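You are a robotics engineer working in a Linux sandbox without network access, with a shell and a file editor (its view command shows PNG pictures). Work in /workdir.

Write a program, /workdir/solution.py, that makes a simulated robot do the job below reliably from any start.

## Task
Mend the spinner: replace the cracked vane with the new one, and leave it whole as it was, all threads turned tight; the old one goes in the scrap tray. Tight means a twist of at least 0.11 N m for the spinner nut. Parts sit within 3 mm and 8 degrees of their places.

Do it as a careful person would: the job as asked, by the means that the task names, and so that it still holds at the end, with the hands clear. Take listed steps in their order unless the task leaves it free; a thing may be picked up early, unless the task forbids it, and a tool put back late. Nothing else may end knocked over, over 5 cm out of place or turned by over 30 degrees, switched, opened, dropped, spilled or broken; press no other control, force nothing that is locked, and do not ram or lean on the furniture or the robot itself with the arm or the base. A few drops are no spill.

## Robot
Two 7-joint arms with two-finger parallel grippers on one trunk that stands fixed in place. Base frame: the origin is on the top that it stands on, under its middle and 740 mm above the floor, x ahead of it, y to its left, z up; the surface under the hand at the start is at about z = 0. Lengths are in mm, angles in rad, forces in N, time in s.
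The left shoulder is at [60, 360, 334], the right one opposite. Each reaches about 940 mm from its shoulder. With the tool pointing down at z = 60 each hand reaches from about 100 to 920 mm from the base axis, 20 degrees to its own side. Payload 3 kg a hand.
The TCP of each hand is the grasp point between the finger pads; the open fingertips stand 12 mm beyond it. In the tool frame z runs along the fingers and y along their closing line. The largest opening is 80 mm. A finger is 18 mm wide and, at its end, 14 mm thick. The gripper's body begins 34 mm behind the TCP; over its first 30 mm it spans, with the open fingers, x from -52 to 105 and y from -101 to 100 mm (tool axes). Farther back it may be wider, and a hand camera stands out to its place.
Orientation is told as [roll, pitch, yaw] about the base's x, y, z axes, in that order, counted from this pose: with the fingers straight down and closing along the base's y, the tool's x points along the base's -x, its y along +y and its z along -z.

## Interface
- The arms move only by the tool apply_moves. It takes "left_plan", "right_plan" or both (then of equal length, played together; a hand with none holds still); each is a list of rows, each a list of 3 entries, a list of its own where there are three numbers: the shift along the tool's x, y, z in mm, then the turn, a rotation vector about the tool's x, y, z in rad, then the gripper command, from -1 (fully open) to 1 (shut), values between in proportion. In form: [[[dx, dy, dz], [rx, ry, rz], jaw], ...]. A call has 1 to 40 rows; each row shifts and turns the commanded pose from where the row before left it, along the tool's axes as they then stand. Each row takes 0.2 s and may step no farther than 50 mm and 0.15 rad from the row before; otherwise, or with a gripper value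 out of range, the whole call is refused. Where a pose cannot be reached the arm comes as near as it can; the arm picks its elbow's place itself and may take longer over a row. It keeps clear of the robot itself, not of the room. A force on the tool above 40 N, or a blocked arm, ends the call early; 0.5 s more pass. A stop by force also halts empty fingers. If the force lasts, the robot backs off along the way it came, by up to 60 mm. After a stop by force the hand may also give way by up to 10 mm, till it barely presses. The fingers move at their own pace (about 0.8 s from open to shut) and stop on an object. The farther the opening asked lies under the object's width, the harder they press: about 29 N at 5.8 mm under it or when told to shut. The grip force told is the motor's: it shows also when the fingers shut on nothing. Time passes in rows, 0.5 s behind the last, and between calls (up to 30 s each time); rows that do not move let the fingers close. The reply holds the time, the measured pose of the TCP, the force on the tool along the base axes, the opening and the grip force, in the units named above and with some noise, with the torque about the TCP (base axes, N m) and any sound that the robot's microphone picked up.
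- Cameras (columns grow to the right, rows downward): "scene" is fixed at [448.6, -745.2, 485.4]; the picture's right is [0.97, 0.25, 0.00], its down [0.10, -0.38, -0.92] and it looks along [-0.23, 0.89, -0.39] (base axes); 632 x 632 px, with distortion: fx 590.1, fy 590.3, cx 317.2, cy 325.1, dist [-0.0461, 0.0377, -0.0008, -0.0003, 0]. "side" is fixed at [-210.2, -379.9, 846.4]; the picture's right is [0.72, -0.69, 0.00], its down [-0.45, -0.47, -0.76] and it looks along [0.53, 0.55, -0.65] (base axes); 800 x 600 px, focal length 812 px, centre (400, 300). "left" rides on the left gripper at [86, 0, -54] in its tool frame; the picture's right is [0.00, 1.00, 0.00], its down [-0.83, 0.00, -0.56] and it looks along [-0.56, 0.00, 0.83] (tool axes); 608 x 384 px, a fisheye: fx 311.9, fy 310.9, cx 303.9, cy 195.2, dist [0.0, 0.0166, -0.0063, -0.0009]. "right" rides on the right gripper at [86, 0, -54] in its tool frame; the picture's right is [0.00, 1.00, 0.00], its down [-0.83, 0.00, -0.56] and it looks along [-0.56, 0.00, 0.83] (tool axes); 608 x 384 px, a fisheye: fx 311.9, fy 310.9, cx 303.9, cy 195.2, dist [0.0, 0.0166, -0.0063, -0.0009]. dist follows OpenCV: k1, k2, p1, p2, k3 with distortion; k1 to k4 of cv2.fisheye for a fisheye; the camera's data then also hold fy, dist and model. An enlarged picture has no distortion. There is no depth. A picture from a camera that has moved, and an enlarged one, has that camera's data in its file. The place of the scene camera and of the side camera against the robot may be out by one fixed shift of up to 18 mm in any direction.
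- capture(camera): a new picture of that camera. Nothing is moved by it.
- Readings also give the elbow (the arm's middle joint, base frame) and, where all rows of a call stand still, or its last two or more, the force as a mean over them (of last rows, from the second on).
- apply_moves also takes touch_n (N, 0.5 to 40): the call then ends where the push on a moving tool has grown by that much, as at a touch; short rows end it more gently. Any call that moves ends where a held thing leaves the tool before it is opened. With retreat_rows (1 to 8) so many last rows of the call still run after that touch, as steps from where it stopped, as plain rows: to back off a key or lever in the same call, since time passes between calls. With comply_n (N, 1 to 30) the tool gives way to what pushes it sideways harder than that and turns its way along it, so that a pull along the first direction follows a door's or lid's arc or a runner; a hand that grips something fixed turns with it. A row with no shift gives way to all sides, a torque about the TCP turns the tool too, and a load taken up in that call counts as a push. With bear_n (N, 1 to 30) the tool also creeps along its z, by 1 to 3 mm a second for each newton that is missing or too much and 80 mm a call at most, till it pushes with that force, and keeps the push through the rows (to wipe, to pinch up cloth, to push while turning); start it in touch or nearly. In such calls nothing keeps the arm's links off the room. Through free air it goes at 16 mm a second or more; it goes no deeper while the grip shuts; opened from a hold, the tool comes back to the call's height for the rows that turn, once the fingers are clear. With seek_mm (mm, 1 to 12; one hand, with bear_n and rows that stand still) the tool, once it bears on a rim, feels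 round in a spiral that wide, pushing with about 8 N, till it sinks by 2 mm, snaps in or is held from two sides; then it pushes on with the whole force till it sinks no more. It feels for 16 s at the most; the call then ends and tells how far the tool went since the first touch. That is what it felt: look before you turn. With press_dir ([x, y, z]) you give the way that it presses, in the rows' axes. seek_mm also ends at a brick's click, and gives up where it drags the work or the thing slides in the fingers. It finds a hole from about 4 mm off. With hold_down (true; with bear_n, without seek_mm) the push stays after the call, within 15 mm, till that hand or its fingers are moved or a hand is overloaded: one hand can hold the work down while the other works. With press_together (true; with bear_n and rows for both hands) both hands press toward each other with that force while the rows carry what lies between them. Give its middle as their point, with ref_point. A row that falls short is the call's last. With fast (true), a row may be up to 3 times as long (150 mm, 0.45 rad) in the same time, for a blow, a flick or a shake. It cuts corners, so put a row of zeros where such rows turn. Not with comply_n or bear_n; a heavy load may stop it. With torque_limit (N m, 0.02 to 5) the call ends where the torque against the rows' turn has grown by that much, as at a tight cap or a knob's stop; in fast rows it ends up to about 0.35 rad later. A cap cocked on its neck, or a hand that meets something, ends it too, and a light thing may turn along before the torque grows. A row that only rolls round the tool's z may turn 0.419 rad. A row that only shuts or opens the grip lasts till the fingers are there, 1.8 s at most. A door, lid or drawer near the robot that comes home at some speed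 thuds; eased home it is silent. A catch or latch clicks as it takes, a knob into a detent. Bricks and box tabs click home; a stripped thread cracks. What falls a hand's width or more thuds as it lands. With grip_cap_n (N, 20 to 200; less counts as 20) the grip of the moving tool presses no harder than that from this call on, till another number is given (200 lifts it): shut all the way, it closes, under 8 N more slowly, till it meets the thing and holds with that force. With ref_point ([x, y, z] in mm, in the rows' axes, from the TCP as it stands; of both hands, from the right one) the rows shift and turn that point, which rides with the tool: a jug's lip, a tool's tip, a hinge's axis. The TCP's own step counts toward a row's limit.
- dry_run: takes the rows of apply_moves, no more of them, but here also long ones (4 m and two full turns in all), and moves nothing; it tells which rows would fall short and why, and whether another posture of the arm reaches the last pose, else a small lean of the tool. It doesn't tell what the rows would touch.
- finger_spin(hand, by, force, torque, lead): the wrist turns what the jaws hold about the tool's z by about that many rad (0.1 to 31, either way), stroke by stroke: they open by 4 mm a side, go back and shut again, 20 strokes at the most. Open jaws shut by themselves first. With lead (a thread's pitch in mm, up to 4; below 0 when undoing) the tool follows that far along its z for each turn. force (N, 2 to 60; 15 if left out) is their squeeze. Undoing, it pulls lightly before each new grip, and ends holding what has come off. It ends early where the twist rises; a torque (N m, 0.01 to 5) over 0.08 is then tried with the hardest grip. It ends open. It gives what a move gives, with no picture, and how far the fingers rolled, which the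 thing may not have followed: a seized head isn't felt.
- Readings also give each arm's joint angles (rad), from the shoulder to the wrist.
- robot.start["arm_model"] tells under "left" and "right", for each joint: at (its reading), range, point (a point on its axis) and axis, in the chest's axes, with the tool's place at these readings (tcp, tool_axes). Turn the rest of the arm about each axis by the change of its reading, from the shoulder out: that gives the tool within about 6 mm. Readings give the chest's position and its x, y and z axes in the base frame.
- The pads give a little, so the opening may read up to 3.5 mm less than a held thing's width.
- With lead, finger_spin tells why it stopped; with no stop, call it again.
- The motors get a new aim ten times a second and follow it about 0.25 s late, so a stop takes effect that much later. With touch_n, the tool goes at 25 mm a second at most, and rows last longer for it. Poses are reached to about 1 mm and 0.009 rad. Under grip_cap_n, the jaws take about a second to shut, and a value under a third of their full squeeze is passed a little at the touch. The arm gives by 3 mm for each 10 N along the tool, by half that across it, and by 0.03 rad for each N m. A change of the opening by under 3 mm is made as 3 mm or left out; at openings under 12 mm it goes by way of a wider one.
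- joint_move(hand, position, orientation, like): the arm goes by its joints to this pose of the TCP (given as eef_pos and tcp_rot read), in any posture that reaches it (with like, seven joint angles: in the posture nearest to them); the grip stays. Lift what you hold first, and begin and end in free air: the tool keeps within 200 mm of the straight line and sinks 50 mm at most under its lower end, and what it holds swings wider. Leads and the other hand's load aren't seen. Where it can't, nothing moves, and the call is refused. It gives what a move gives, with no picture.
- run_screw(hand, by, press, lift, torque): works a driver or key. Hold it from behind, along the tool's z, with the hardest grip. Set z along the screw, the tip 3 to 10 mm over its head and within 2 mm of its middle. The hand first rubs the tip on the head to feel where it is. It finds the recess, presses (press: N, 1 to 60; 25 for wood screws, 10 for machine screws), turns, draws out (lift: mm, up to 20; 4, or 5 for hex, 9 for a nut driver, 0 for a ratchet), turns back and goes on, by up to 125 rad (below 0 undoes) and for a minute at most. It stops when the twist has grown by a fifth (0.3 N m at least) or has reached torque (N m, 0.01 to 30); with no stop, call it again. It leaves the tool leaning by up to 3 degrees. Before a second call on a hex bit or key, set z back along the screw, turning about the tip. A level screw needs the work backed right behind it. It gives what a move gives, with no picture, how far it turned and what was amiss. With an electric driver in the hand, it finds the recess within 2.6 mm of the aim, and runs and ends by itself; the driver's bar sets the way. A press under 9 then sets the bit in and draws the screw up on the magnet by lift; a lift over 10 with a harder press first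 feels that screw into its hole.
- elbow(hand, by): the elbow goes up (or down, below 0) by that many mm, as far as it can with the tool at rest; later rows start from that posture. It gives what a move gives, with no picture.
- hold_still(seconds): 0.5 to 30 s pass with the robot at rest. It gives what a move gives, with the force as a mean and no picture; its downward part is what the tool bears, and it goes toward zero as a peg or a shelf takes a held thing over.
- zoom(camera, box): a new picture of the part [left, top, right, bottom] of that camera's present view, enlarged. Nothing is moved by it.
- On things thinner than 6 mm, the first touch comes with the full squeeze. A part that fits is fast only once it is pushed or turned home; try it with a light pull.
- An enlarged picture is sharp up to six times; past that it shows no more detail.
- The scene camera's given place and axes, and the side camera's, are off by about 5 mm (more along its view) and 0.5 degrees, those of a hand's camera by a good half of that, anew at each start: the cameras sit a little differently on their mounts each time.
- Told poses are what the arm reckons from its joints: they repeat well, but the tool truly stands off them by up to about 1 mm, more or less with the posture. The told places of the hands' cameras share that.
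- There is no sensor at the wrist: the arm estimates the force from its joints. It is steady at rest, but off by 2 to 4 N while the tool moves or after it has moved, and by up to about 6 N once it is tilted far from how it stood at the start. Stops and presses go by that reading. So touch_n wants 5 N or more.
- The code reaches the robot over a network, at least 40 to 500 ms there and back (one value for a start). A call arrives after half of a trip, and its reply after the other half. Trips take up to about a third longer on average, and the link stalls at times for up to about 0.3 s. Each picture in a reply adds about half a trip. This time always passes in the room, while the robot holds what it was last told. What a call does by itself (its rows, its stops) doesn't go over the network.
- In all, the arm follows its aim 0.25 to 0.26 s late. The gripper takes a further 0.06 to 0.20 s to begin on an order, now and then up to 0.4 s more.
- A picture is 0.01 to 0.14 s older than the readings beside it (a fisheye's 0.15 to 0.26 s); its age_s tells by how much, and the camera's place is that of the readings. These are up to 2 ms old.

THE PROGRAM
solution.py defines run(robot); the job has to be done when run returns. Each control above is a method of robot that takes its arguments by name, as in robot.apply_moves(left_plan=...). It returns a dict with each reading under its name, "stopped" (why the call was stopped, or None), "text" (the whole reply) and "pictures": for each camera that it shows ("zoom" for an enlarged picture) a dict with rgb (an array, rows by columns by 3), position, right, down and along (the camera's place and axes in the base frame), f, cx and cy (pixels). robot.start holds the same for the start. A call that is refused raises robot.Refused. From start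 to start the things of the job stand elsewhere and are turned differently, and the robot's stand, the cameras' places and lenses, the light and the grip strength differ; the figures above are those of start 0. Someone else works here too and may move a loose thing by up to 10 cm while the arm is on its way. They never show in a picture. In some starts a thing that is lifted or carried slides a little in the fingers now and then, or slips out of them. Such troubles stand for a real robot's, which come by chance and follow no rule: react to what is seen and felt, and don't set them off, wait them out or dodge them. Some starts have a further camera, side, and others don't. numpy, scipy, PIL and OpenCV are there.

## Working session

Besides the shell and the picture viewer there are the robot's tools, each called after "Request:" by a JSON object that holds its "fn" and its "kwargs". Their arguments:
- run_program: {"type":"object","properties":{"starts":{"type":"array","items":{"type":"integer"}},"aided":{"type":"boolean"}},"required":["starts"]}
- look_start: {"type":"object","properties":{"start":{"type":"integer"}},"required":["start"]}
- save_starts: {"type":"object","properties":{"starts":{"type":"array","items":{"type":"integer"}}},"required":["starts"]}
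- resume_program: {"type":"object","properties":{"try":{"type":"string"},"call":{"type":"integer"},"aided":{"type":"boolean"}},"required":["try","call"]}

Start 0 reads:
clock: 0.0
left_eef_pos: [470.6, 348.6, 414.8]
left_tcp_rot: [0.002, -0.002, -0.002]
left_ft_force: [0.0, 0.0, 0.0]
left_moment: [0.0, 0.0, 0.0]
left_opening: 80.2
left_grip_force: 0.1
left_joint angles: [0.056, -0.469, -0.024, 2.332, -0.012, 1.278, 0.038]
left_elbow: [-9.0, 366.0, 653.0]
right_eef_pos: [478.9, -77.8, 375.6]
right_tcp_rot: [0.0, 0.002, -0.002]
right_ft_force: [0.0, 0.0, 0.0]
right_moment: [0.0, 0.0, 0.0]
right_opening: 80.2
right_grip_force: 0.0
right_joint angles: [0.499, -0.157, 0.089, 2.135, 0.016, 1.166, 0.581]
right_elbow: [84.1, -337.9, 659.1]
chest position: [-0.0, 0.2, 333.9]
chest axes: [[1.0, 0.0, 0.0], [0.0, 1.0, 0.0], [0.0, 0.0, 1.0]]
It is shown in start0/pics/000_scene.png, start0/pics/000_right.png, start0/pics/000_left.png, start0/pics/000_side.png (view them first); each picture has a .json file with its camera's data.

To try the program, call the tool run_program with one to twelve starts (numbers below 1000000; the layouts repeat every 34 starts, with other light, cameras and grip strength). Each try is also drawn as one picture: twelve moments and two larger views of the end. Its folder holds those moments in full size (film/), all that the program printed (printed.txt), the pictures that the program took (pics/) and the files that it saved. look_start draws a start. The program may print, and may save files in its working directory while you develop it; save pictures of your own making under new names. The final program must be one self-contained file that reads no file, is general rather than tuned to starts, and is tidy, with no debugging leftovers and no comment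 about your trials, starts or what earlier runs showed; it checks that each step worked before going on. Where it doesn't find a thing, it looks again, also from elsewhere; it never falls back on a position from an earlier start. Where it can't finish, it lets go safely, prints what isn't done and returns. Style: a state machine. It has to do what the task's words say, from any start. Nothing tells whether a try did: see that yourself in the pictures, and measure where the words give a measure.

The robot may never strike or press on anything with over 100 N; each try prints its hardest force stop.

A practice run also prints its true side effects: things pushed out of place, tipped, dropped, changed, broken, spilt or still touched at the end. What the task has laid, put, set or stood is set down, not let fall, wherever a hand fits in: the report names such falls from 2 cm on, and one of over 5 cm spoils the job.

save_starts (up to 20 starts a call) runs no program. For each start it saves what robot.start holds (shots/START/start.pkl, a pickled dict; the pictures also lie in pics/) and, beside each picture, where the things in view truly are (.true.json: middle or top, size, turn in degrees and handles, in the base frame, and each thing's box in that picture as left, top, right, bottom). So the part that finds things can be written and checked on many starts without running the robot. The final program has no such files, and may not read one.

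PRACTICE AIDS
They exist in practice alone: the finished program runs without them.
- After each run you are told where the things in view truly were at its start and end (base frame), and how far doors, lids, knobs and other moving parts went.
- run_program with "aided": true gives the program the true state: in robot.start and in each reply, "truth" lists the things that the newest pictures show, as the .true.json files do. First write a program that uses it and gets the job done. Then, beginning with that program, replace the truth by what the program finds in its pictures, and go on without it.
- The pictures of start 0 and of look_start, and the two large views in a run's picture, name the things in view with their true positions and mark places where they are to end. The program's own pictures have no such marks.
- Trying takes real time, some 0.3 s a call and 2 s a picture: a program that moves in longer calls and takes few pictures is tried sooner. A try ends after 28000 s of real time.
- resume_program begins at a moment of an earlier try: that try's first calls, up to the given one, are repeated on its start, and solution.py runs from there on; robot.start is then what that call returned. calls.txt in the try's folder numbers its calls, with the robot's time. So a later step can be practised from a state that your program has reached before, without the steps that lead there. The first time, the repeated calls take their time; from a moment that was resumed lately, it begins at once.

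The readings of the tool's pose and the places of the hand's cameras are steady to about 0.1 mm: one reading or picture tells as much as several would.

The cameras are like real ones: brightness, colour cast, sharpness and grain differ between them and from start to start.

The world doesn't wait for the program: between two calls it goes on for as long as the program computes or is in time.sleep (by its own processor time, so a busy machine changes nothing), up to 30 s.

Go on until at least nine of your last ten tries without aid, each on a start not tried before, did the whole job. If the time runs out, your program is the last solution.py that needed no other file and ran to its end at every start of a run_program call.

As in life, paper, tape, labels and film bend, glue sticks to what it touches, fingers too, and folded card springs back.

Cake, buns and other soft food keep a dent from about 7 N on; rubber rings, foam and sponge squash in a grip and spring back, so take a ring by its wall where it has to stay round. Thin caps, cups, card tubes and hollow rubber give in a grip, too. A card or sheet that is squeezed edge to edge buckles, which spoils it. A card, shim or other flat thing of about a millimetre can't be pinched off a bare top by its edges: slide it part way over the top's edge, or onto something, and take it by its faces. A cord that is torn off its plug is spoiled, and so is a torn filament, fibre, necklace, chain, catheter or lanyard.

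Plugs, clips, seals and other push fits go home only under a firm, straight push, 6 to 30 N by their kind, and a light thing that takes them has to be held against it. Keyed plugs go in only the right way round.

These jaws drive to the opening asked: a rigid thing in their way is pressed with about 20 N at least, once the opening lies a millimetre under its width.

```bash
cd /workdir; ls -laR . | head -50; cat start0/pics/*.json; nproc; python3 -c "import numpy, scipy, cv2; print(numpy.__version__, scipy.__version__, cv2.__version__)"; pip list 2>/dev/null
```

```text
.:
total 16
drwxr-xr-x  4 agent agent 4096 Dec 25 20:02 .
drwxr-xr-x 22 root  root  4096 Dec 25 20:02 ..
drwxr-xr-x  2 agent agent 4096 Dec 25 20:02 pics
drwxr-xr-x  3 agent agent 4096 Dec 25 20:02 start0

./pics:
total 8
drwxr-xr-x 2 agent agent 4096 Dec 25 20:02 .
drwxr-xr-x 4 agent agent 4096 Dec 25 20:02 ..

./start0:
total 12
drwxr-xr-x 3 agent agent 4096 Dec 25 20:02 .
drwxr-xr-x 4 agent agent 4096 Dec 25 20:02 ..
drwxr-xr-x 2 agent agent 4096 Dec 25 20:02 pics

./start0/pics:
total 1724
drwxr-xr-x 2 agent agent   4096 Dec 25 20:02 .
drwxr-xr-x 3 agent agent   4096 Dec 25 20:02 ..
-rw-r--r-- 1 agent agent    267 Jan  1  1970 000_left.json
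-rw-r--r-- 1 agent agent 275769 Jan  1  1970 000_left.png
-rw-r--r-- 1 agent agent    265 Jan  1  1970 000_right.json
-rw-r--r-- 1 agent agent 321577 Jan  1  1970 000_right.png
-rw-r--r-- 1 agent agent    275 Jan  1  1970 000_scene.json
-rw-r--r-- 1 agent agent 540174 Jan  1  1970 000_scene.png
-rw-r--r-- 1 agent agent    197 Jan  1  1970 000_side.json
-rw-r--r-- 1 agent agent 595030 Jan  1  1970 000_side.png
{"position": [383.8, 348.5, 469.3], "right": [0.0033, 1.0, -0.0002], "down": [0.8259, -0.0026, 0.5639], "along": [0.5639, -0.002, -0.8259], "f": 311.9, "cx": 303.9, "cy": 195.2, "fy": 310.9, "dist": [0.0, 0.0166, -0.0063, -0.0009], "model": "fisheye", "age_s": 0.228}{"position": [392.9, -78.0, 429.9], "right": [0.0033, 1.0, -0.002], "down": [0.828, -0.0016, 0.5608], "along": [0.5608, -0.0035, -0.828], "f": 311.9, "cx": 303.9, "cy": 195.2, "fy": 310.9, "dist": [0.0, 0.0166, -0.0063, -0.0009], "model": "fisheye", "age_s": 0.245}{"position": [448.6, -745.2, 485.4], "right": [0.9675, 0.2527, 0.0], "down": [0.0988, -0.3785, -0.9203], "along": [-0.2325, 0.8904, -0.3912], "f": 590.1, "cx": 317.2, "cy": 325.1, "fy": 590.3, "dist": [-0.0461, 0.0377, -0.0008, -0.0003, 0], "model": "radial", "age_s": 0.054}{"position": [-210.2, -379.9, 846.4], "right": [0.7234, -0.6905, 0.0], "down": [-0.4456, -0.4668, -0.7639], "along": [0.5274, 0.5525, -0.6454], "f": 812.4, "cx": 400.0, "cy": 300.0, "age_s": 0.076}2
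2.3.5 1.16.1 4.12.0
```

View /workdir/start0/pics/000_scene.png

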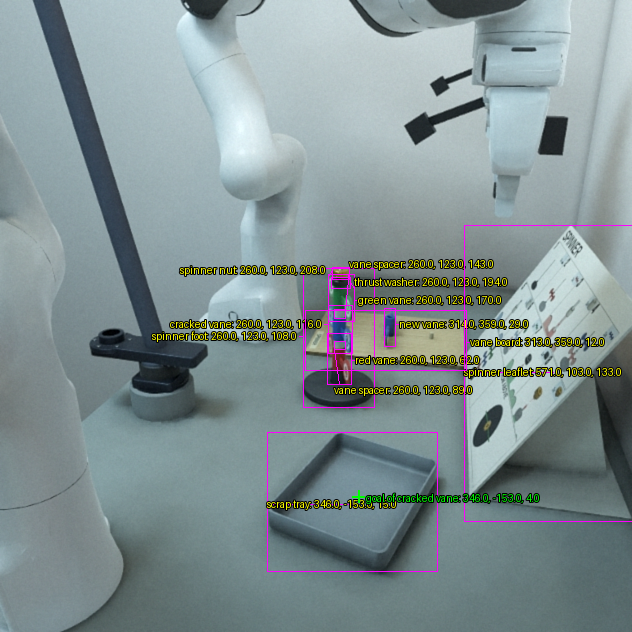

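View /workdir/start0/pics/000_right.png

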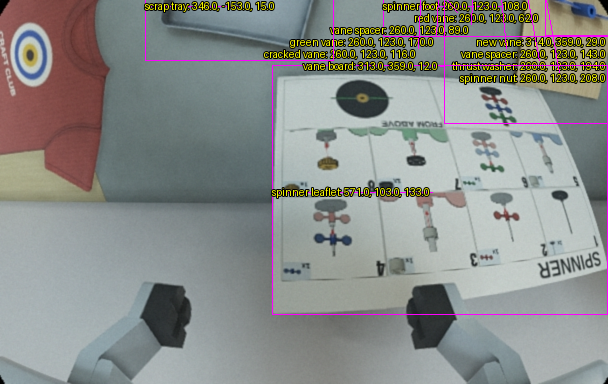

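View /workdir/start0/pics/000_left.png

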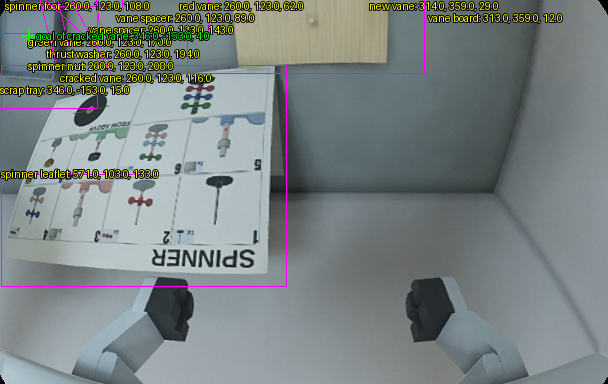

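View /workdir/start0/pics/000_side.png

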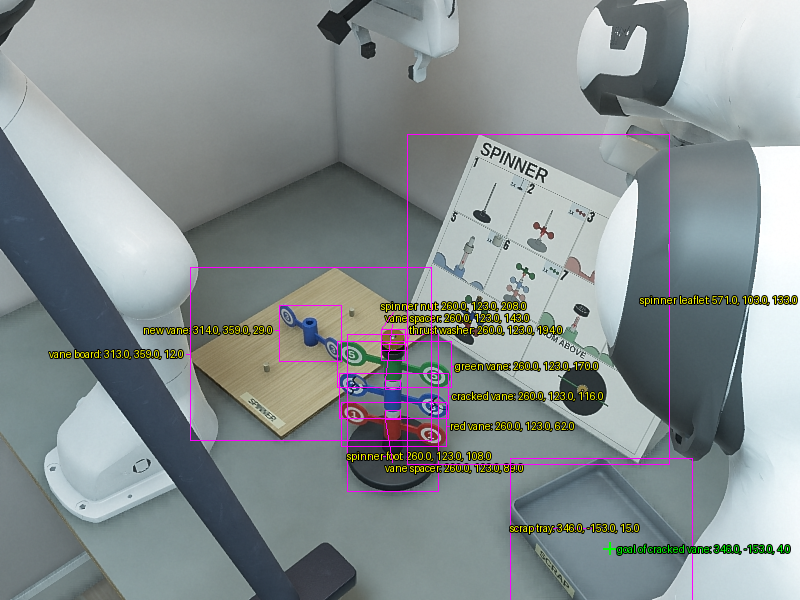

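Request:
{"fn": "save_starts", "kwargs": {"starts": [0,1,2,3,4,5,6,7,8,9,10,11,12,13,14,15,16,17,18,19]}}

```text
shots/0: start.pkl, pics/000_scene.true.json, pics/000_right.true.json, pics/000_left.true.json, pics/000_side.true.json
shots/1: start.pkl, pics/000_scene.true.json, pics/000_right.true.json, pics/000_left.true.json, pics/000_side.true.json
shots/2: start.pkl, pics/000_scene.true.json, pics/000_right.true.json, pics/000_left.true.json, pics/000_side.true.json
shots/3: start.pkl, pics/000_scene.true.json, pics/000_right.true.json, pics/000_left.true.json, pics/000_side.true.json
shots/4: start.pkl, pics/000_scene.true.json, pics/000_right.true.json, pics/000_left.true.json, pics/000_side.true.json
shots/5: start.pkl, pics/000_scene.true.json, pics/000_right.true.json, pics/000_left.true.json, pics/000_side.true.json
shots/6: start.pkl, pics/000_scene.true.json, pics/000_right.true.json, pics/000_left.true.json, pics/000_side.true.json
shots/7: start.pkl, pics/000_scene.true.json, pics/000_right.true.json, pics/000_left.true.json, pics/000_side.true.json
shots/8: start.pkl, pics/000_scene.true.json, pics/000_right.true.json, pics/000_left.true.json, pics/000_side.true.json
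shots/9: start.pkl, pics/000_scene.true.json, pics/000_right.true.json, pics/000_left.true.json, pics/000_side.true.json
shots/10: start.pkl, pics/000_scene.true.json, pics/000_right.true.json, pics/000_left.true.json, pics/000_side.true.json
shots/11: start.pkl, pics/000_scene.true.json, pics/000_right.true.json, pics/000_left.true.json, pics/000_side.true.json
shots/12: start.pkl, pics/000_scene.true.json, pics/000_right.true.json, pics/000_left.true.json, pics/000_side.true.json
shots/13: start.pkl, pics/000_scene.true.json, pics/000_right.true.json, pics/000_left.true.json, pics/000_side.true.json
shots/14: start.pkl, pics/000_scene.true.json, pics/000_right.true.json, pics/000_left.true.json, pics/000_side.true.json
shots/15: start.pkl, pics/000_scene.true.json, pics/000_right.true.json, pics/000_left.true.json, pics/000_side.true.json
shots/16: start.pkl, pics/000_scene.true.json, pics/000_right.true.json, pics/000_left.true.json, pics/000_side.true.json
shots/17: start.pkl, pics/000_scene.true.json, pics/000_right.true.json, pics/000_left.true.json, pics/000_side.true.json
shots/18: start.pkl, pics/000_scene.true.json, pics/000_right.true.json, pics/000_left.true.json, pics/000_side.true.json
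shots/19: start.pkl, pics/000_scene.true.json, pics/000_right.true.json, pics/000_left.true.json, pics/000_side.true.json
```

```bash
cd /workdir; ls shots/0 shots/0/pics; cat shots/0/pics/000_side.true.json; python3 -c "
import pickle
d=pickle.load(open('shots/0/start.pkl','rb'))
for k,v in d.items():
    if k=='pictures':
        for c,p in v.items(): print(c,{a:(b if a!='rgb' else b.shape) for a,b in p.items()})
    else: print(k,repr(v))
"
```

```text
shots/0:
pics
start.pkl

shots/0/pics:
000_left.json
000_left.png
000_left.true.json
000_right.json
000_right.png
000_right.true.json
000_scene.json
000_scene.png
000_scene.true.json
000_side.json
000_side.png
000_side.true.json
{"time_s": 0.0, "things": [{"name": "spinner foot", "centre": [260.0, 123.0, 108.0], "size": [120.0, 120.0, 217.0], "yaw": -63.0, "tilt": 0, "foot_top_z": [0.0, 217.0], "box": [347, 334, 438, 491]}, {"name": "red vane", "centre": [260.0, 123.0, 62.0], "size": [142.0, 21.0, 40.0], "yaw": -63.0, "tilt": 0, "foot_top_z": [42.0, 82.0], "box": [341, 402, 446, 446]}, {"name": "vane spacer", "centre": [260.0, 123.0, 89.0], "size": [18.0, 17.0, 14.0], "yaw": -63.0, "tilt": 0, "foot_top_z": [82.0, 96.0], "box": [385, 410, 400, 419]}, {"name": "new vane", "centre": [314.0, 359.0, 29.0], "size": [142.0, 21.0, 40.0], "yaw": -87.0, "tilt": 0, "foot_top_z": [9.0, 49.0], "box": [279, 305, 341, 361]}, {"name": "vane spacer", "centre": [260.0, 123.0, 143.0], "size": [18.0, 17.0, 14.0], "yaw": -63.0, "tilt": 0, "foot_top_z": [136.0, 150.0], "box": [385, 380, 400, 389]}, {"name": "green vane", "centre": [260.0, 123.0, 170.0], "size": [142.0, 21.0, 40.0], "yaw": -63.0, "tilt": 0, "foot_top_z": [150.0, 190.0], "box": [337, 341, 451, 387]}, {"name": "thrust washer", "centre": [260.0, 123.0, 194.0], "size": [28.0, 27.0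, 9.0], "yaw": -63.0, "tilt": 0, "foot_top_z": [190.0, 199.0], "box": [381, 344, 405, 360]}, {"name": "spinner nut", "centre": [260.0, 123.0, 208.0], "size": [26.0, 25.0, 14.0], "yaw": -63.0, "tilt": 0, "foot_top_z": [201.0, 215.0], "box": [381, 329, 405, 350]}, {"name": "cracked vane", "centre": [260.0, 123.0, 116.0], "size": [142.0, 21.0, 40.0], "yaw": -63.0, "tilt": 0, "foot_top_z": [96.0, 136.0], "box": [339, 373, 448, 418]}, {"name": "scrap", "top": [346.0, -153.0, 4.0], "size": [184.0, 144.0], "yaw": -104.0}, {"name": "spinner leaflet", "centre": [571.0, 103.0, 133.0], "size": [420.0, 193.0, 265.0], "yaw": -88.0, "tilt": 0, "foot_top_z": [0.0, 265.0], "box": [407, 134, 669, 464]}, {"name": "scrap tray", "centre": [346.0, -153.0, 15.0], "size": [190.0, 150.0, 30.0], "yaw": -104.0, "tilt": 0, "foot_top_z": [0.0, 30.0], "box": [510, 458, 692, 600]}, {"name": "vane board", "centre": [313.0, 359.0, 12.0], "size": [220.0, 300.0, 23.0], "yaw": -88.0, "tilt": 0, "foot_top_z": [0.0, 23.0], "box": [190, 267, 431, 440]}]}stopped None
text 'clock: 0.0\nleft_eef_pos: [470.6, 348.6, 414.8]\nleft_tcp_rot: [0.002, -0.002, -0.002]\nleft_ft_force: [0.0, 0.0, 0.0]\nleft_moment: [0.0, 0.0, 0.0]\nleft_opening: 80.2\nleft_grip_force: 0.1\nleft_joint angles: [0.056, -0.469, -0.024, 2.332, -0.012, 1.278, 0.038]\nleft_elbow: [-9.0, 366.0, 653.0]\nright_eef_pos: [478.9, -77.8, 375.6]\nright_tcp_rot: [0.0, 0.002, -0.002]\nright_ft_force: [0.0, 0.0, 0.0]\nright_moment: [0.0, 0.0, 0.0]\nright_opening: 80.2\nright_grip_force: 0.0\nright_joint angles: [0.499, -0.157, 0.089, 2.135, 0.016, 1.166, 0.581]\nright_elbow: [84.1, -337.9, 659.1]\nchest position: [-0.0, 0.2, 333.9]\nchest axes: [[1.0, 0.0, 0.0], [0.0, 1.0, 0.0], [0.0, 0.0, 1.0]]'
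clock 0.0
left_eef_pos [470.6, 348.6, 414.8]
left_tcp_rot [0.002, -0.002, -0.002]
left_ft_force [0.0, 0.0, 0.0]
left_moment [0.0, 0.0, 0.0]
left_opening 80.2
left_grip_force 0.1
left_joint angles [0.056, -0.469, -0.024, 2.332, -0.012, 1.278, 0.038]
left_elbow [-9.0, 366.0, 653.0]
right_eef_pos [478.9, -77.8, 375.6]
right_tcp_rot [0.0, 0.002, -0.002]
right_ft_force [0.0, 0.0, 0.0]
right_moment [0.0, 0.0, 0.0]
right_opening 80.2
right_grip_force 0.0
right_joint angles [0.499, -0.157, 0.089, 2.135, 0.016, 1.166, 0.581]
right_elbow [84.1, -337.9, 659.1]
chest position [-0.0, 0.2, 333.9]
chest axes [[1.0, 0.0, 0.0], [0.0, 1.0, 0.0], [0.0, 0.0, 1.0]]
scene {'position': array([ 448.6, -745.2,  485.4]), 'right': array([0.9675, 0.2527, 0.    ]), 'down': array([ 0.0988, -0.3785, -0.9203]), 'along': array([-0.2325,  0.8904, -0.3912]), 'f': 590.1, 'cx': 317.2, 'cy': 325.1, 'fy': 590.3, 'dist': array([-0.0461,  0.0377, -0.0008, -0.0003,  0.    ]), 'model': 'radial', 'age_s': 0.054, 'rgb': (632, 632, 3)}
right {'position': array([392.9, -78. , 429.9]), 'right': array([ 0.0033,  1.    , -0.002 ]), 'down': array([ 0.828 , -0.0016,  0.5608]), 'along': array([ 0.5608, -0.0035, -0.828 ]), 'f': 311.9, 'cx': 303.9, 'cy': 195.2, 'fy': 310.9, 'dist': array([ 0.    ,  0.0166, -0.0063, -0.0009]), 'model': 'fisheye', 'age_s': 0.245, 'rgb': (384, 608, 3)}
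left {'position': array([383.8, 348.5, 469.3]), 'right': array([ 3.3e-03,  1.0e+00, -2.0e-04]), 'down': array([ 0.8259, -0.0026,  0.5639]), 'along': array([ 0.5639, -0.002 , -0.8259]), 'f': 311.9, 'cx': 303.9, 'cy': 195.2, 'fy': 310.9, 'dist': array([ 0.    ,  0.0166, -0.0063, -0.0009]), 'model': 'fisheye', 'age_s': 0.228, 'rgb': (384, 608, 3)}
side {'position': array([-210.2, -379.9,  846.4]), 'right': array([ 0.7234, -0.6905,  0.    ]), 'down': array([-0.4456, -0.4668, -0.7639]), 'along': array([ 0.5274,  0.5525, -0.6454]), 'f': 812.4, 'cx': 400.0, 'cy': 300.0, 'age_s': 0.076, 'rgb': (600, 800, 3)}
arm_model {'left': {'at': [0.0562, -0.4688, -0.02356, 2.33141, -0.01222, 1.27758, 0.03752], 'range': [[-2.86234, 2.86234], [-1.72788, 1.72788], [-2.86234, 2.86234], [0.10472, 3.03687], [-2.86234, 2.86234], [-0.57596, 3.12414], [-3.64774, 2.07694]], 'point': [[60.0, 360.0, 0.0], [60.0, 360.0, 0.0], [-82.6, 368.0, 281.9], [-9.0, 365.8, 319.2], [382.2, 351.7, 287.7], [382.2, 351.7, 287.7], [470.3, 348.4, 180.8]], 'axis': [[0.0, 0.0, -1.0], [0.0562, 0.9984, 0.0], [0.4512, -0.0254, -0.8921], [0.0352, 0.9993, -0.0107], [-0.957, 0.0368, 0.2877], [0.0387, 0.9993, 0.0011], [-0.0013, -0.001, 1.0]], 'slides': [False, False, False, False, False, False, False], 'tcp': [470.5, 348.5, 80.8], 'tool_axes': [[-1.0, 0.0012, -0.0013], [0.0012, 1.0, 0.001], [0.0013, 0.001, -1.0]]}, 'right': {'at': [0.49916, -0.15725, 0.08866, 2.13436, 0.01606, 1.16623, 0.58172], 'range': [[-2.86234, 2.86234], [-1.72788, 1.72788], [-2.86234, 2.86234], [0.10472, 3.03687], [-2.86234, 2.86234], [-0.57596, 3.12414], [-3.64774, 2.07694]], 'point': [[60.0, -360.0, 0.0], [60.0, -360.0, 0.0], [16.6, -383.7, 312.1], [84.3, -338.4, 325.0], [405.7, -126.0, 248.8], [405.7, -126.0, 248.8], [479.1, -77.8, 141.6]], 'axis': [[0.0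, 0.0, 1.0], [-0.4787, 0.878, 0.0], [-0.1375, -0.075, 0.9877], [-0.5536, 0.8327, -0.0139], [0.7678, 0.5039, -0.3958], [-0.5483, 0.8363, 0.0009], [-0.0025, -0.0005, -1.0]], 'slides': [False, False, False, False, False, False, False], 'tcp': [478.8, -77.8, 41.6], 'tool_axes': [[-1.0, 0.0014, 0.0025], [0.0014, 1.0, -0.0005], [-0.0025, -0.0005, -1.0]]}}
```

Request:
{"fn": "save_starts", "kwargs": {"starts": [20,21,22,23]}}

```text
shots/20: start.pkl, pics/000_scene.true.json, pics/000_right.true.json, pics/000_left.true.json, pics/000_side.true.json
shots/21: start.pkl, pics/000_scene.true.json, pics/000_right.true.json, pics/000_left.true.json, pics/000_side.true.json
shots/22: start.pkl, pics/000_scene.true.json, pics/000_right.true.json, pics/000_left.true.json, pics/000_side.true.json
shots/23: start.pkl, pics/000_scene.true.json, pics/000_right.true.json, pics/000_left.true.json, pics/000_side.true.json
```

```bash
cd /workdir; python3 -c "
import pickle,json,glob
for s in range(24):
    d=pickle.load(open(f'shots/{s}/start.pkl','rb'))
    T={}
    for f in glob.glob(f'shots/{s}/pics/*.true.json'):
        for t in json.load(open(f))['things']:
            T[(t['name'],tuple(t.get('centre',t.get('top'))))]=t
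    print(s,[k for k in d if k in('scene','side','left','right')], d['left_eef_pos'],d['right_eef_pos'],d['chest position'], d['scene']['position'], d['side']['position'] if 'side' in d else None)
    for (n,c),t in sorted(T.items(),key=lambda x:(x[0][1][0],x[0][1][2])):
        print('    ',n,c,t['size'],t['yaw'])
"
```

```text
Traceback (most recent call last):
  File "<string>", line 9, in <module>
    print(s,[k for k in d if k in('scene','side','left','right')], d['left_eef_pos'],d['right_eef_pos'],d['chest position'], d['scene']['position'], d['side']['position'] if 'side' in d else None)
                                                                                                                             ~^^^^^^^^^
KeyError: 'scene'
```

```bash
cd /workdir; mkdir -p my; python3 -c "
import pickle,numpy as np,cv2
for cam in ['scene','side']:
  for k in range(2):
    ims=[]
    for s in range(k*12,k*12+12):
        d=pickle.load(open(f'shots/{s}/start.pkl','rb'))
        im=d[cam]['rgb'][:,:,::-1].copy()
        im=cv2.resize(im,(480,int(480*im.shape[0]/im.shape[1])),interpolation=cv2.INTER_AREA)
        cv2.putText(im,str(s),(5,20),0,0.7,(0,0,255),2)
        ims.append(im)
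    cv2.imwrite(f'my/sheet_{cam}{k}.png',np.vstack([np.hstack(ims[i*4:i*4+4]) for i in range(3)]))
"
```

```text
Traceback (most recent call last):
  File "<string>", line 8, in <module>
    im=d[cam]['rgb'][:,:,::-1].copy()
       ~^^^^^
KeyError: 'scene'
```

```bash
cd /workdir; python3 -c "
import pickle,json,glob
for s in range(24):
    d=pickle.load(open(f'shots/{s}/start.pkl','rb'))
    P=d['pictures']
    T={}
    for f in glob.glob(f'shots/{s}/pics/*.true.json'):
        for t in json.load(open(f))['things']:
            T[(t['name'],tuple(t.get('centre',t.get('top'))))]=t
    print(s,list(P), d['left_eef_pos'],d['right_eef_pos'],d['chest position'], P['scene']['position'], P['side']['position'] if 'side' in P else None)
    st=[]
    for (n,c),t in sorted(T.items(),key=lambda x:(x[0][1][2])):
        if n in('new vane','spinner foot','scrap tray','vane board','spinner leaflet'): print('    ',n,c,t['size'],t['yaw'])
        elif n!='scrap': st.append(f'{n}@{c[2]:.0f}/{t[\"yaw\"]:.0f}')
    print('     ',st)
"
```

```text
0 ['scene', 'right', 'left', 'side'] [470.6, 348.6, 414.8] [478.9, -77.8, 375.6] [-0.0, 0.2, 333.9] [ 448.6 -745.2  485.4] [-210.2 -379.9  846.4]
     vane board (313.0, 359.0, 12.0) [220.0, 300.0, 23.0] -88.0
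     scrap tray (346.0, -153.0, 15.0) [190.0, 150.0, 30.0] -104.0
     new vane (314.0, 359.0, 29.0) [142.0, 21.0, 40.0] -87.0
     spinner foot (260.0, 123.0, 108.0) [120.0, 120.0, 217.0] -63.0
     spinner leaflet (571.0, 103.0, 133.0) [420.0, 193.0, 265.0] -88.0
      ['red vane@62/-63', 'vane spacer@89/-63', 'cracked vane@116/-63', 'vane spacer@143/-63', 'green vane@170/-63', 'thrust washer@194/-63', 'spinner nut@208/-63']
1 ['scene', 'right', 'left', 'side'] [429.3, 481.2, 437.2] [482.7, -50.1, 428.7] [-0.1, -0.0, 333.9] [ 274.6 -744.8  610. ] [-243.2 -383.1  905.1]
     new vane (312.0, 339.0, 29.0) [142.0, 21.0, 40.0] -91.0
     spinner foot (141.0, 106.0, 108.0) [120.0, 120.0, 217.0] -147.0
     spinner leaflet (553.0, 69.0, 133.0) [420.0, 193.0, 265.0] -91.0
      ['red vane@62/-147', 'vane spacer@89/-147', 'cracked vane@116/-147', 'vane spacer@143/-147', 'green vane@170/-147', 'thrust washer@194/-147', 'spinner nut@208/-147']
2 ['scene', 'right', 'left', 'side'] [483.7, 323.1, 373.7] [569.3, -139.9, 466.4] [-0.1, -0.1, 334.1] [-92.8  13.3 870.5] [  95.7 -644.7  727.1]
     vane board (322.0, 350.0, 12.0) [220.0, 300.0, 23.0] -90.0
     new vane (323.0, 350.0, 29.0) [142.0, 21.0, 40.0] -90.0
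     spinner foot (240.0, 89.0, 108.0) [120.0, 120.0, 217.0] -108.0
     spinner leaflet (569.0, 84.0, 133.0) [420.0, 193.0, 265.0] -90.0
      ['red vane@62/-108', 'vane spacer@89/-108', 'cracked vane@116/-108', 'vane spacer@143/-108', 'green vane@170/-108', 'thrust washer@194/-108', 'spinner nut@208/-108']
3 ['scene', 'right', 'left', 'side'] [569.0, 257.3, 451.9] [543.7, -264.3, 457.1] [0.0, -0.1, 333.9] [-95.3   5.6 867.9] [ 300.7 -586.   861.7]
     new vane (323.0, 324.0, 29.0) [142.0, 21.0, 40.0] -89.0
     spinner foot (299.0, 27.0, 108.0) [120.0, 120.0, 217.0] -114.0
     spinner leaflet (574.0, 64.0, 133.0) [420.0, 193.0, 265.0] -89.0
      ['red vane@62/-114', 'vane spacer@89/-114', 'cracked vane@116/-114', 'vane spacer@143/-114', 'green vane@170/-114', 'thrust washer@194/-114', 'spinner nut@208/-114']
4 ['scene', 'right', 'left', 'side'] [487.1, 252.0, 464.3] [536.7, -134.1, 365.8] [0.1, 0.1, 334.2] [ 351.1 -779.3  574.2] [-173.7 -228.5 1386.9]
     scrap tray (344.0, -210.0, 15.0) [190.0, 150.0, 30.0] -79.0
     new vane (316.0, 349.0, 29.0) [142.0, 21.0, 40.0] -89.0
     spinner foot (204.0, 71.0, 108.0) [120.0, 120.0, 217.0] -126.0
     spinner leaflet (568.0, 89.0, 133.0) [420.0, 193.0, 265.0] -89.0
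      ['red vane@62/-126', 'vane spacer@89/-126', 'cracked vane@116/-126', 'vane spacer@143/-126', 'green vane@170/-126', 'thrust washer@194/-126', 'spinner nut@208/-126']
5 ['scene', 'right', 'left', 'side'] [536.6, 196.0, 374.7] [562.3, -258.2, 372.4] [0.0, 0.0, 333.8] [ 108.6 -794.5  440.5] [ 249.8 -823.5 1107.6]
     new vane (296.0, 325.0, 29.0) [142.0, 21.0, 40.0] -86.0
     spinner foot (204.0, 32.0, 108.0) [120.0, 120.0, 217.0] -112.0
     spinner leaflet (561.0, 78.0, 133.0) [420.0, 193.0, 265.0] -86.0
      ['red vane@62/-112', 'vane spacer@89/-112', 'cracked vane@116/-112', 'vane spacer@143/-112', 'green vane@170/-112', 'thrust washer@194/-112', 'spinner nut@208/-112']
6 ['scene', 'right', 'left', 'side'] [509.8, 265.3, 400.5] [492.9, -170.2, 408.3] [-0.0, 0.1, 333.8] [-86.6   5.8 874.5] [ 190.3 -733.3  675.3]
     scrap tray (317.0, -212.0, 15.0) [190.0, 150.0, 30.0] -99.0
     new vane (296.0, 308.0, 29.0) [142.0, 21.0, 40.0] -85.0
     spinner foot (200.0, 71.0, 108.0) [120.0, 120.0, 217.0] -107.0
     spinner leaflet (563.0, 63.0, 133.0) [420.0, 193.0, 265.0] -85.0
      ['red vane@62/-107', 'vane spacer@89/-107', 'cracked vane@116/-107', 'vane spacer@143/-107', 'green vane@170/-107', 'thrust washer@194/-107', 'spinner nut@208/-107']
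7 ['scene', 'right', 'left', 'side'] [573.5, 376.5, 462.6] [473.5, -105.9, 384.3] [-0.2, -0.0, 334.2] [-89.9   6.2 872. ] [ 272.9 -658.2  835.9]
     scrap tray (318.0, -193.0, 15.0) [190.0, 150.0, 30.0] -97.0
     new vane (311.0, 314.0, 29.0) [142.0, 21.0, 40.0] -87.0
     spinner foot (240.0, 86.0, 108.0) [120.0, 120.0, 217.0] -97.0
     spinner leaflet (568.0, 59.0, 133.0) [420.0, 193.0, 265.0] -88.0
      ['red vane@62/-97', 'vane spacer@89/-97', 'cracked vane@116/-97', 'vane spacer@143/-97', 'green vane@170/-97', 'thrust washer@194/-97', 'spinner nut@208/-97']
8 ['scene', 'right', 'left', 'side'] [415.3, 474.6, 388.3] [624.3, -32.7, 389.8] [-0.0, 0.2, 333.8] [-96.4   3.5 867.1] [-328.  -677.2 1041.2]
     vane board (312.0, 335.0, 12.0) [220.0, 300.0, 23.0] -89.0
     new vane (312.0, 335.0, 29.0) [142.0, 21.0, 40.0] -89.0
     spinner foot (176.0, 124.0, 108.0) [120.0, 120.0, 217.0] -113.0
     spinner leaflet (563.0, 74.0, 133.0) [420.0, 193.0, 265.0] -89.0
      ['red vane@62/-113', 'vane spacer@89/-113', 'cracked vane@116/-113', 'vane spacer@143/-113', 'green vane@170/-113', 'thrust washer@194/-113', 'spinner nut@208/-113']
9 ['scene', 'right', 'left', 'side'] [556.9, 343.4, 393.5] [539.4, -164.1, 409.5] [-0.0, 0.1, 333.8] [-89.   16.  873.8] [ 286.  -655.   704.3]
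     new vane (320.0, 367.0, 29.0) [142.0, 21.0, 40.0] -93.0
     spinner foot (299.0, 78.0, 108.0) [120.0, 120.0, 217.0] -41.0
     spinner leaflet (549.0, 86.0, 133.0) [420.0, 193.0, 265.0] -94.0
      ['red vane@62/-41', 'vane spacer@89/-41', 'cracked vane@116/-41', 'vane spacer@143/-41', 'green vane@170/-41', 'thrust washer@194/-41', 'spinner nut@208/-41']
10 ['scene', 'right', 'left', 'side'] [467.9, 128.3, 360.9] [557.5, -289.5, 411.5] [-0.0, -0.0, 333.9] [-87.9   9.2 873.8] [ 532.3 -689.1  675.9]
     vane board (313.0, 354.0, 12.0) [220.0, 300.0, 23.0] -90.0
     new vane (313.0, 354.0, 29.0) [142.0, 21.0, 40.0] -90.0
     spinner foot (281.0, 0.0, 108.0) [120.0, 120.0, 217.0] -146.0
     spinner leaflet (558.0, 87.0, 133.0) [420.0, 193.0, 265.0] -90.0
      ['red vane@62/-146', 'vane spacer@89/-146', 'cracked vane@116/-146', 'vane spacer@143/-146', 'green vane@170/-146', 'thrust washer@194/-146', 'spinner nut@208/-146']
11 ['scene', 'right', 'left', 'side'] [625.9, 171.3, 381.3] [547.4, -299.6, 358.1] [0.0, -0.0, 334.0] [-94.   14.3 869.8] [ 213.1 -637.2  770.3]
     new vane (339.0, 329.0, 29.0) [142.0, 21.0, 40.0] -94.0
     spinner foot (227.0, 20.0, 108.0) [120.0, 120.0, 217.0] -28.0
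     spinner leaflet (565.0, 45.0, 133.0) [420.0, 193.0, 265.0] -94.0
      ['red vane@62/-28', 'vane spacer@89/-28', 'cracked vane@116/-28', 'vane spacer@143/-28', 'green vane@170/-28', 'thrust washer@194/-28', 'spinner nut@208/-28']
12 ['scene', 'right', 'left', 'side'] [615.7, 278.4, 426.8] [493.7, -210.5, 452.8] [-0.0, 0.0, 334.0] [  389.5 -1121.2   623.4] [-123.1 -342.1  954.6]
     new vane (313.0, 315.0, 29.0) [142.0, 21.0, 40.0] -88.0
     spinner foot (126.0, 30.0, 108.0) [120.0, 120.0, 217.0] -86.0
     spinner leaflet (570.0, 59.0, 133.0) [420.0, 193.0, 265.0] -88.0
      ['red vane@62/-86', 'vane spacer@89/-86', 'cracked vane@116/-86', 'vane spacer@143/-86', 'green vane@170/-86', 'thrust washer@194/-86', 'spinner nut@208/-86']
13 ['scene', 'right', 'left', 'side'] [500.9, 265.5, 408.4] [476.3, -92.6, 457.1] [0.1, 0.1, 334.1] [-89.9   1.7 871.7] [-344.1 -528.1  492.3]
     vane board (314.0, 310.0, 12.0) [220.0, 300.0, 23.0] -89.0
     new vane (315.0, 310.0, 29.0) [142.0, 21.0, 40.0] -89.0
     spinner foot (221.0, 78.0, 108.0) [120.0, 120.0, 217.0] -89.0
     spinner leaflet (565.0, 48.0, 133.0) [420.0, 193.0, 265.0] -89.0
      ['red vane@62/-89', 'vane spacer@89/-89', 'cracked vane@116/-89', 'vane spacer@143/-89', 'green vane@170/-89', 'thrust washer@194/-89', 'spinner nut@208/-89']
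14 ['scene', 'right', 'left', 'side'] [578.9, 258.0, 391.1] [628.9, -281.2, 374.0] [-0.0, 0.1, 334.0] [-88.8   9.6 873.2] [ 201.6 -831.8  370. ]
     new vane (342.0, 345.0, 29.0) [142.0, 21.0, 40.0] -98.0
     spinner foot (254.0, 28.0, 108.0) [120.0, 120.0, 217.0] -115.0
     spinner leaflet (549.0, 48.0, 133.0) [420.0, 193.0, 265.0] -98.0
      ['red vane@62/-115', 'vane spacer@89/-115', 'cracked vane@116/-115', 'vane spacer@143/-115', 'green vane@170/-115', 'thrust washer@194/-115', 'spinner nut@208/-115']
15 ['scene', 'right', 'left', 'side'] [438.7, 332.1, 432.3] [480.5, -69.8, 391.4] [-0.1, 0.1, 334.1] [ 132.2 -785.9  446.3] [  -8.7  -85.4 1054.3]
     vane board (306.0, 339.0, 12.0) [220.0, 300.0, 23.0] -88.0
     scrap tray (342.0, -209.0, 15.0) [190.0, 150.0, 30.0] -87.0
     new vane (306.0, 338.0, 29.0) [142.0, 21.0, 40.0] -88.0
     spinner foot (345.0, 107.0, 108.0) [120.0, 120.0, 217.0] -53.0
     spinner leaflet (561.0, 80.0, 133.0) [420.0, 193.0, 265.0] -88.0
      ['red vane@62/-53', 'vane spacer@89/-53', 'cracked vane@116/-53', 'vane spacer@143/-53', 'green vane@170/-53', 'thrust washer@194/-53', 'spinner nut@208/-53']
16 ['scene', 'right', 'left', 'side'] [532.2, 435.5, 437.2] [551.8, -110.2, 435.3] [0.0, -0.0, 334.0] [  96.1 -815.3  495.2] [ 391.3 -229.3 1113.2]
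     new vane (314.0, 311.0, 29.0) [142.0, 21.0, 40.0] -87.0
     spinner foot (242.0, 113.0, 108.0) [120.0, 120.0, 217.0] -84.0
     spinner leaflet (572.0, 57.0, 133.0) [420.0, 193.0, 265.0] -87.0
      ['red vane@62/-84', 'vane spacer@89/-84', 'cracked vane@116/-84', 'vane spacer@143/-84', 'green vane@170/-84', 'thrust washer@194/-84', 'spinner nut@208/-84']
17 ['scene', 'right', 'left', 'side'] [506.9, 216.7, 430.0] [502.2, -216.1, 378.8] [0.0, -0.1, 333.9] [  81.8 -691.5  669.2] [  -96.3 -1312.   1050.9]
     scrap tray (306.0, -220.0, 15.0) [190.0, 150.0, 30.0] -95.0
     new vane (309.0, 268.0, 29.0) [142.0, 21.0, 40.0] -87.0
     spinner foot (353.0, 11.0, 108.0) [120.0, 120.0, 217.0] -48.0
     spinner leaflet (567.0, 13.0, 133.0) [420.0, 193.0, 265.0] -88.0
      ['red vane@62/-48', 'vane spacer@89/-48', 'cracked vane@116/-48', 'vane spacer@143/-48', 'green vane@170/-48', 'thrust washer@194/-48', 'spinner nut@208/-48']
18 ['scene', 'right', 'left', 'side'] [544.9, 241.2, 449.8] [486.5, -193.5, 396.0] [-0.1, 0.1, 334.1] [-94.6   2.6 868.3] [ 285.1 -626.8  790.7]
     scrap tray (322.0, -193.0, 15.0) [190.0, 150.0, 30.0] -97.0
     new vane (299.0, 332.0, 29.0) [142.0, 21.0, 40.0] -90.0
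     spinner foot (202.0, 34.0, 108.0) [120.0, 120.0, 217.0] -51.0
     spinner leaflet (545.0, 66.0, 133.0) [420.0, 193.0, 265.0] -90.0
      ['red vane@62/-51', 'vane spacer@89/-51', 'cracked vane@116/-51', 'vane spacer@143/-51', 'green vane@170/-51', 'thrust washer@194/-51', 'spinner nut@208/-51']
19 ['scene', 'right', 'left', 'side'] [506.5, 162.8, 363.6] [513.8, -238.4, 411.7] [0.0, 0.1, 333.9] [  40.9 -807.   396.3] [ 527.3 -978.3  908.2]
     vane board (315.0, 278.0, 12.0) [220.0, 300.0, 23.0] -90.0
     scrap tray (347.0, -235.0, 15.0) [190.0, 150.0, 30.0] -94.0
     new vane (315.0, 278.0, 29.0) [142.0, 21.0, 40.0] -89.0
     spinner foot (310.0, -6.0, 108.0) [120.0, 120.0, 217.0] -83.0
     spinner leaflet (563.0, 14.0, 133.0) [420.0, 193.0, 265.0] -90.0
      ['red vane@62/-83', 'vane spacer@89/-83', 'cracked vane@116/-83', 'vane spacer@143/-83', 'green vane@170/-83', 'thrust washer@194/-83', 'spinner nut@208/-83']
20 ['scene', 'right', 'left', 'side'] [442.5, 390.9, 398.6] [468.1, -127.8, 449.9] [-0.0, 0.1, 334.0] [-417.1 -458.7  364.7] [ -52.9   24.6 1067.1]
     vane board (341.0, 396.0, 12.0) [220.0, 300.0, 23.0] -97.0
     new vane (341.0, 396.0, 29.0) [142.0, 21.0, 40.0] -97.0
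     spinner foot (329.0, 115.0, 108.0) [120.0, 120.0, 217.0] -53.0
     spinner leaflet (552.0, 101.0, 133.0) [420.0, 193.0, 265.0] -97.0
      ['red vane@62/-53', 'vane spacer@89/-53', 'cracked vane@116/-53', 'vane spacer@143/-53', 'green vane@170/-53', 'thrust washer@194/-53', 'spinner nut@208/-53']
21 ['scene', 'right', 'left', 'side'] [482.5, 467.4, 362.3] [631.9, -32.4, 368.9] [0.1, -0.1, 333.8] [  342.1 -1130.8   456.1] [-267.6 -372.7  766.7]
     vane board (331.0, 354.0, 12.0) [220.0, 300.0, 23.0] -94.0
     new vane (331.0, 354.0, 29.0) [142.0, 21.0, 40.0] -94.0
     spinner foot (184.0, 100.0, 108.0) [120.0, 120.0, 217.0] -55.0
     spinner leaflet (556.0, 70.0, 133.0) [420.0, 193.0, 265.0] -95.0
      ['red vane@62/-55', 'vane spacer@89/-55', 'cracked vane@116/-55', 'vane spacer@143/-55', 'green vane@170/-55', 'thrust washer@194/-55', 'spinner nut@208/-55']
22 ['scene', 'right', 'left', 'side'] [453.5, 375.3, 436.2] [634.5, -8.0, 361.3] [0.0, 0.1, 334.0] [-94.4   2.8 868.5] [ 400.6 -601.8  747.4]
     vane board (335.0, 345.0, 12.0) [220.0, 300.0, 23.0] -95.0
     new vane (336.0, 344.0, 29.0) [142.0, 21.0, 40.0] -95.0
     spinner foot (206.0, 109.0, 108.0) [120.0, 120.0, 217.0] -118.0
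     spinner leaflet (555.0, 57.0, 133.0) [420.0, 193.0, 265.0] -96.0
      ['red vane@62/-118', 'vane spacer@89/-118', 'cracked vane@116/-118', 'vane spacer@143/-118', 'green vane@170/-118', 'thrust washer@194/-118', 'spinner nut@208/-118']
23 ['scene', 'right', 'left', 'side'] [536.7, 231.2, 463.0] [511.8, -300.5, 424.8] [0.1, 0.0, 334.0] [ 201.2 -847.8  394.9] [-160.  -366.4  948.4]
     new vane (306.0, 352.0, 29.0) [142.0, 21.0, 40.0] -87.0
     spinner foot (185.0, 23.0, 108.0) [120.0, 120.0, 217.0] -116.0
     spinner leaflet (563.0, 97.0, 133.0) [420.0, 193.0, 265.0] -88.0
      ['red vane@62/-116', 'vane spacer@89/-116', 'cracked vane@116/-116', 'vane spacer@143/-116', 'green vane@170/-116', 'thrust washer@194/-116', 'spinner nut@208/-116']
```

```bash
cd /workdir; mkdir -p my; python3 -c "
import pickle,numpy as np,cv2
for cam in ['scene','side']:
  for k in range(2):
    ims=[]
    for s in range(k*12,k*12+12):
        d=pickle.load(open(f'shots/{s}/start.pkl','rb'))['pictures']
        im=d[cam]['rgb'][:,:,::-1].copy()
        im=cv2.resize(im,(480,480 if cam=='scene' else 360),interpolation=cv2.INTER_AREA)
        cv2.putText(im,str(s),(5,20),0,0.7,(0,0,255),2)
        ims.append(im)
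    cv2.imwrite(f'my/sheet_{cam}{k}.png',np.vstack([np.hstack(ims[i*4:i*4+4]) for i in range(3)]))
"
```

```text
(no output)
```

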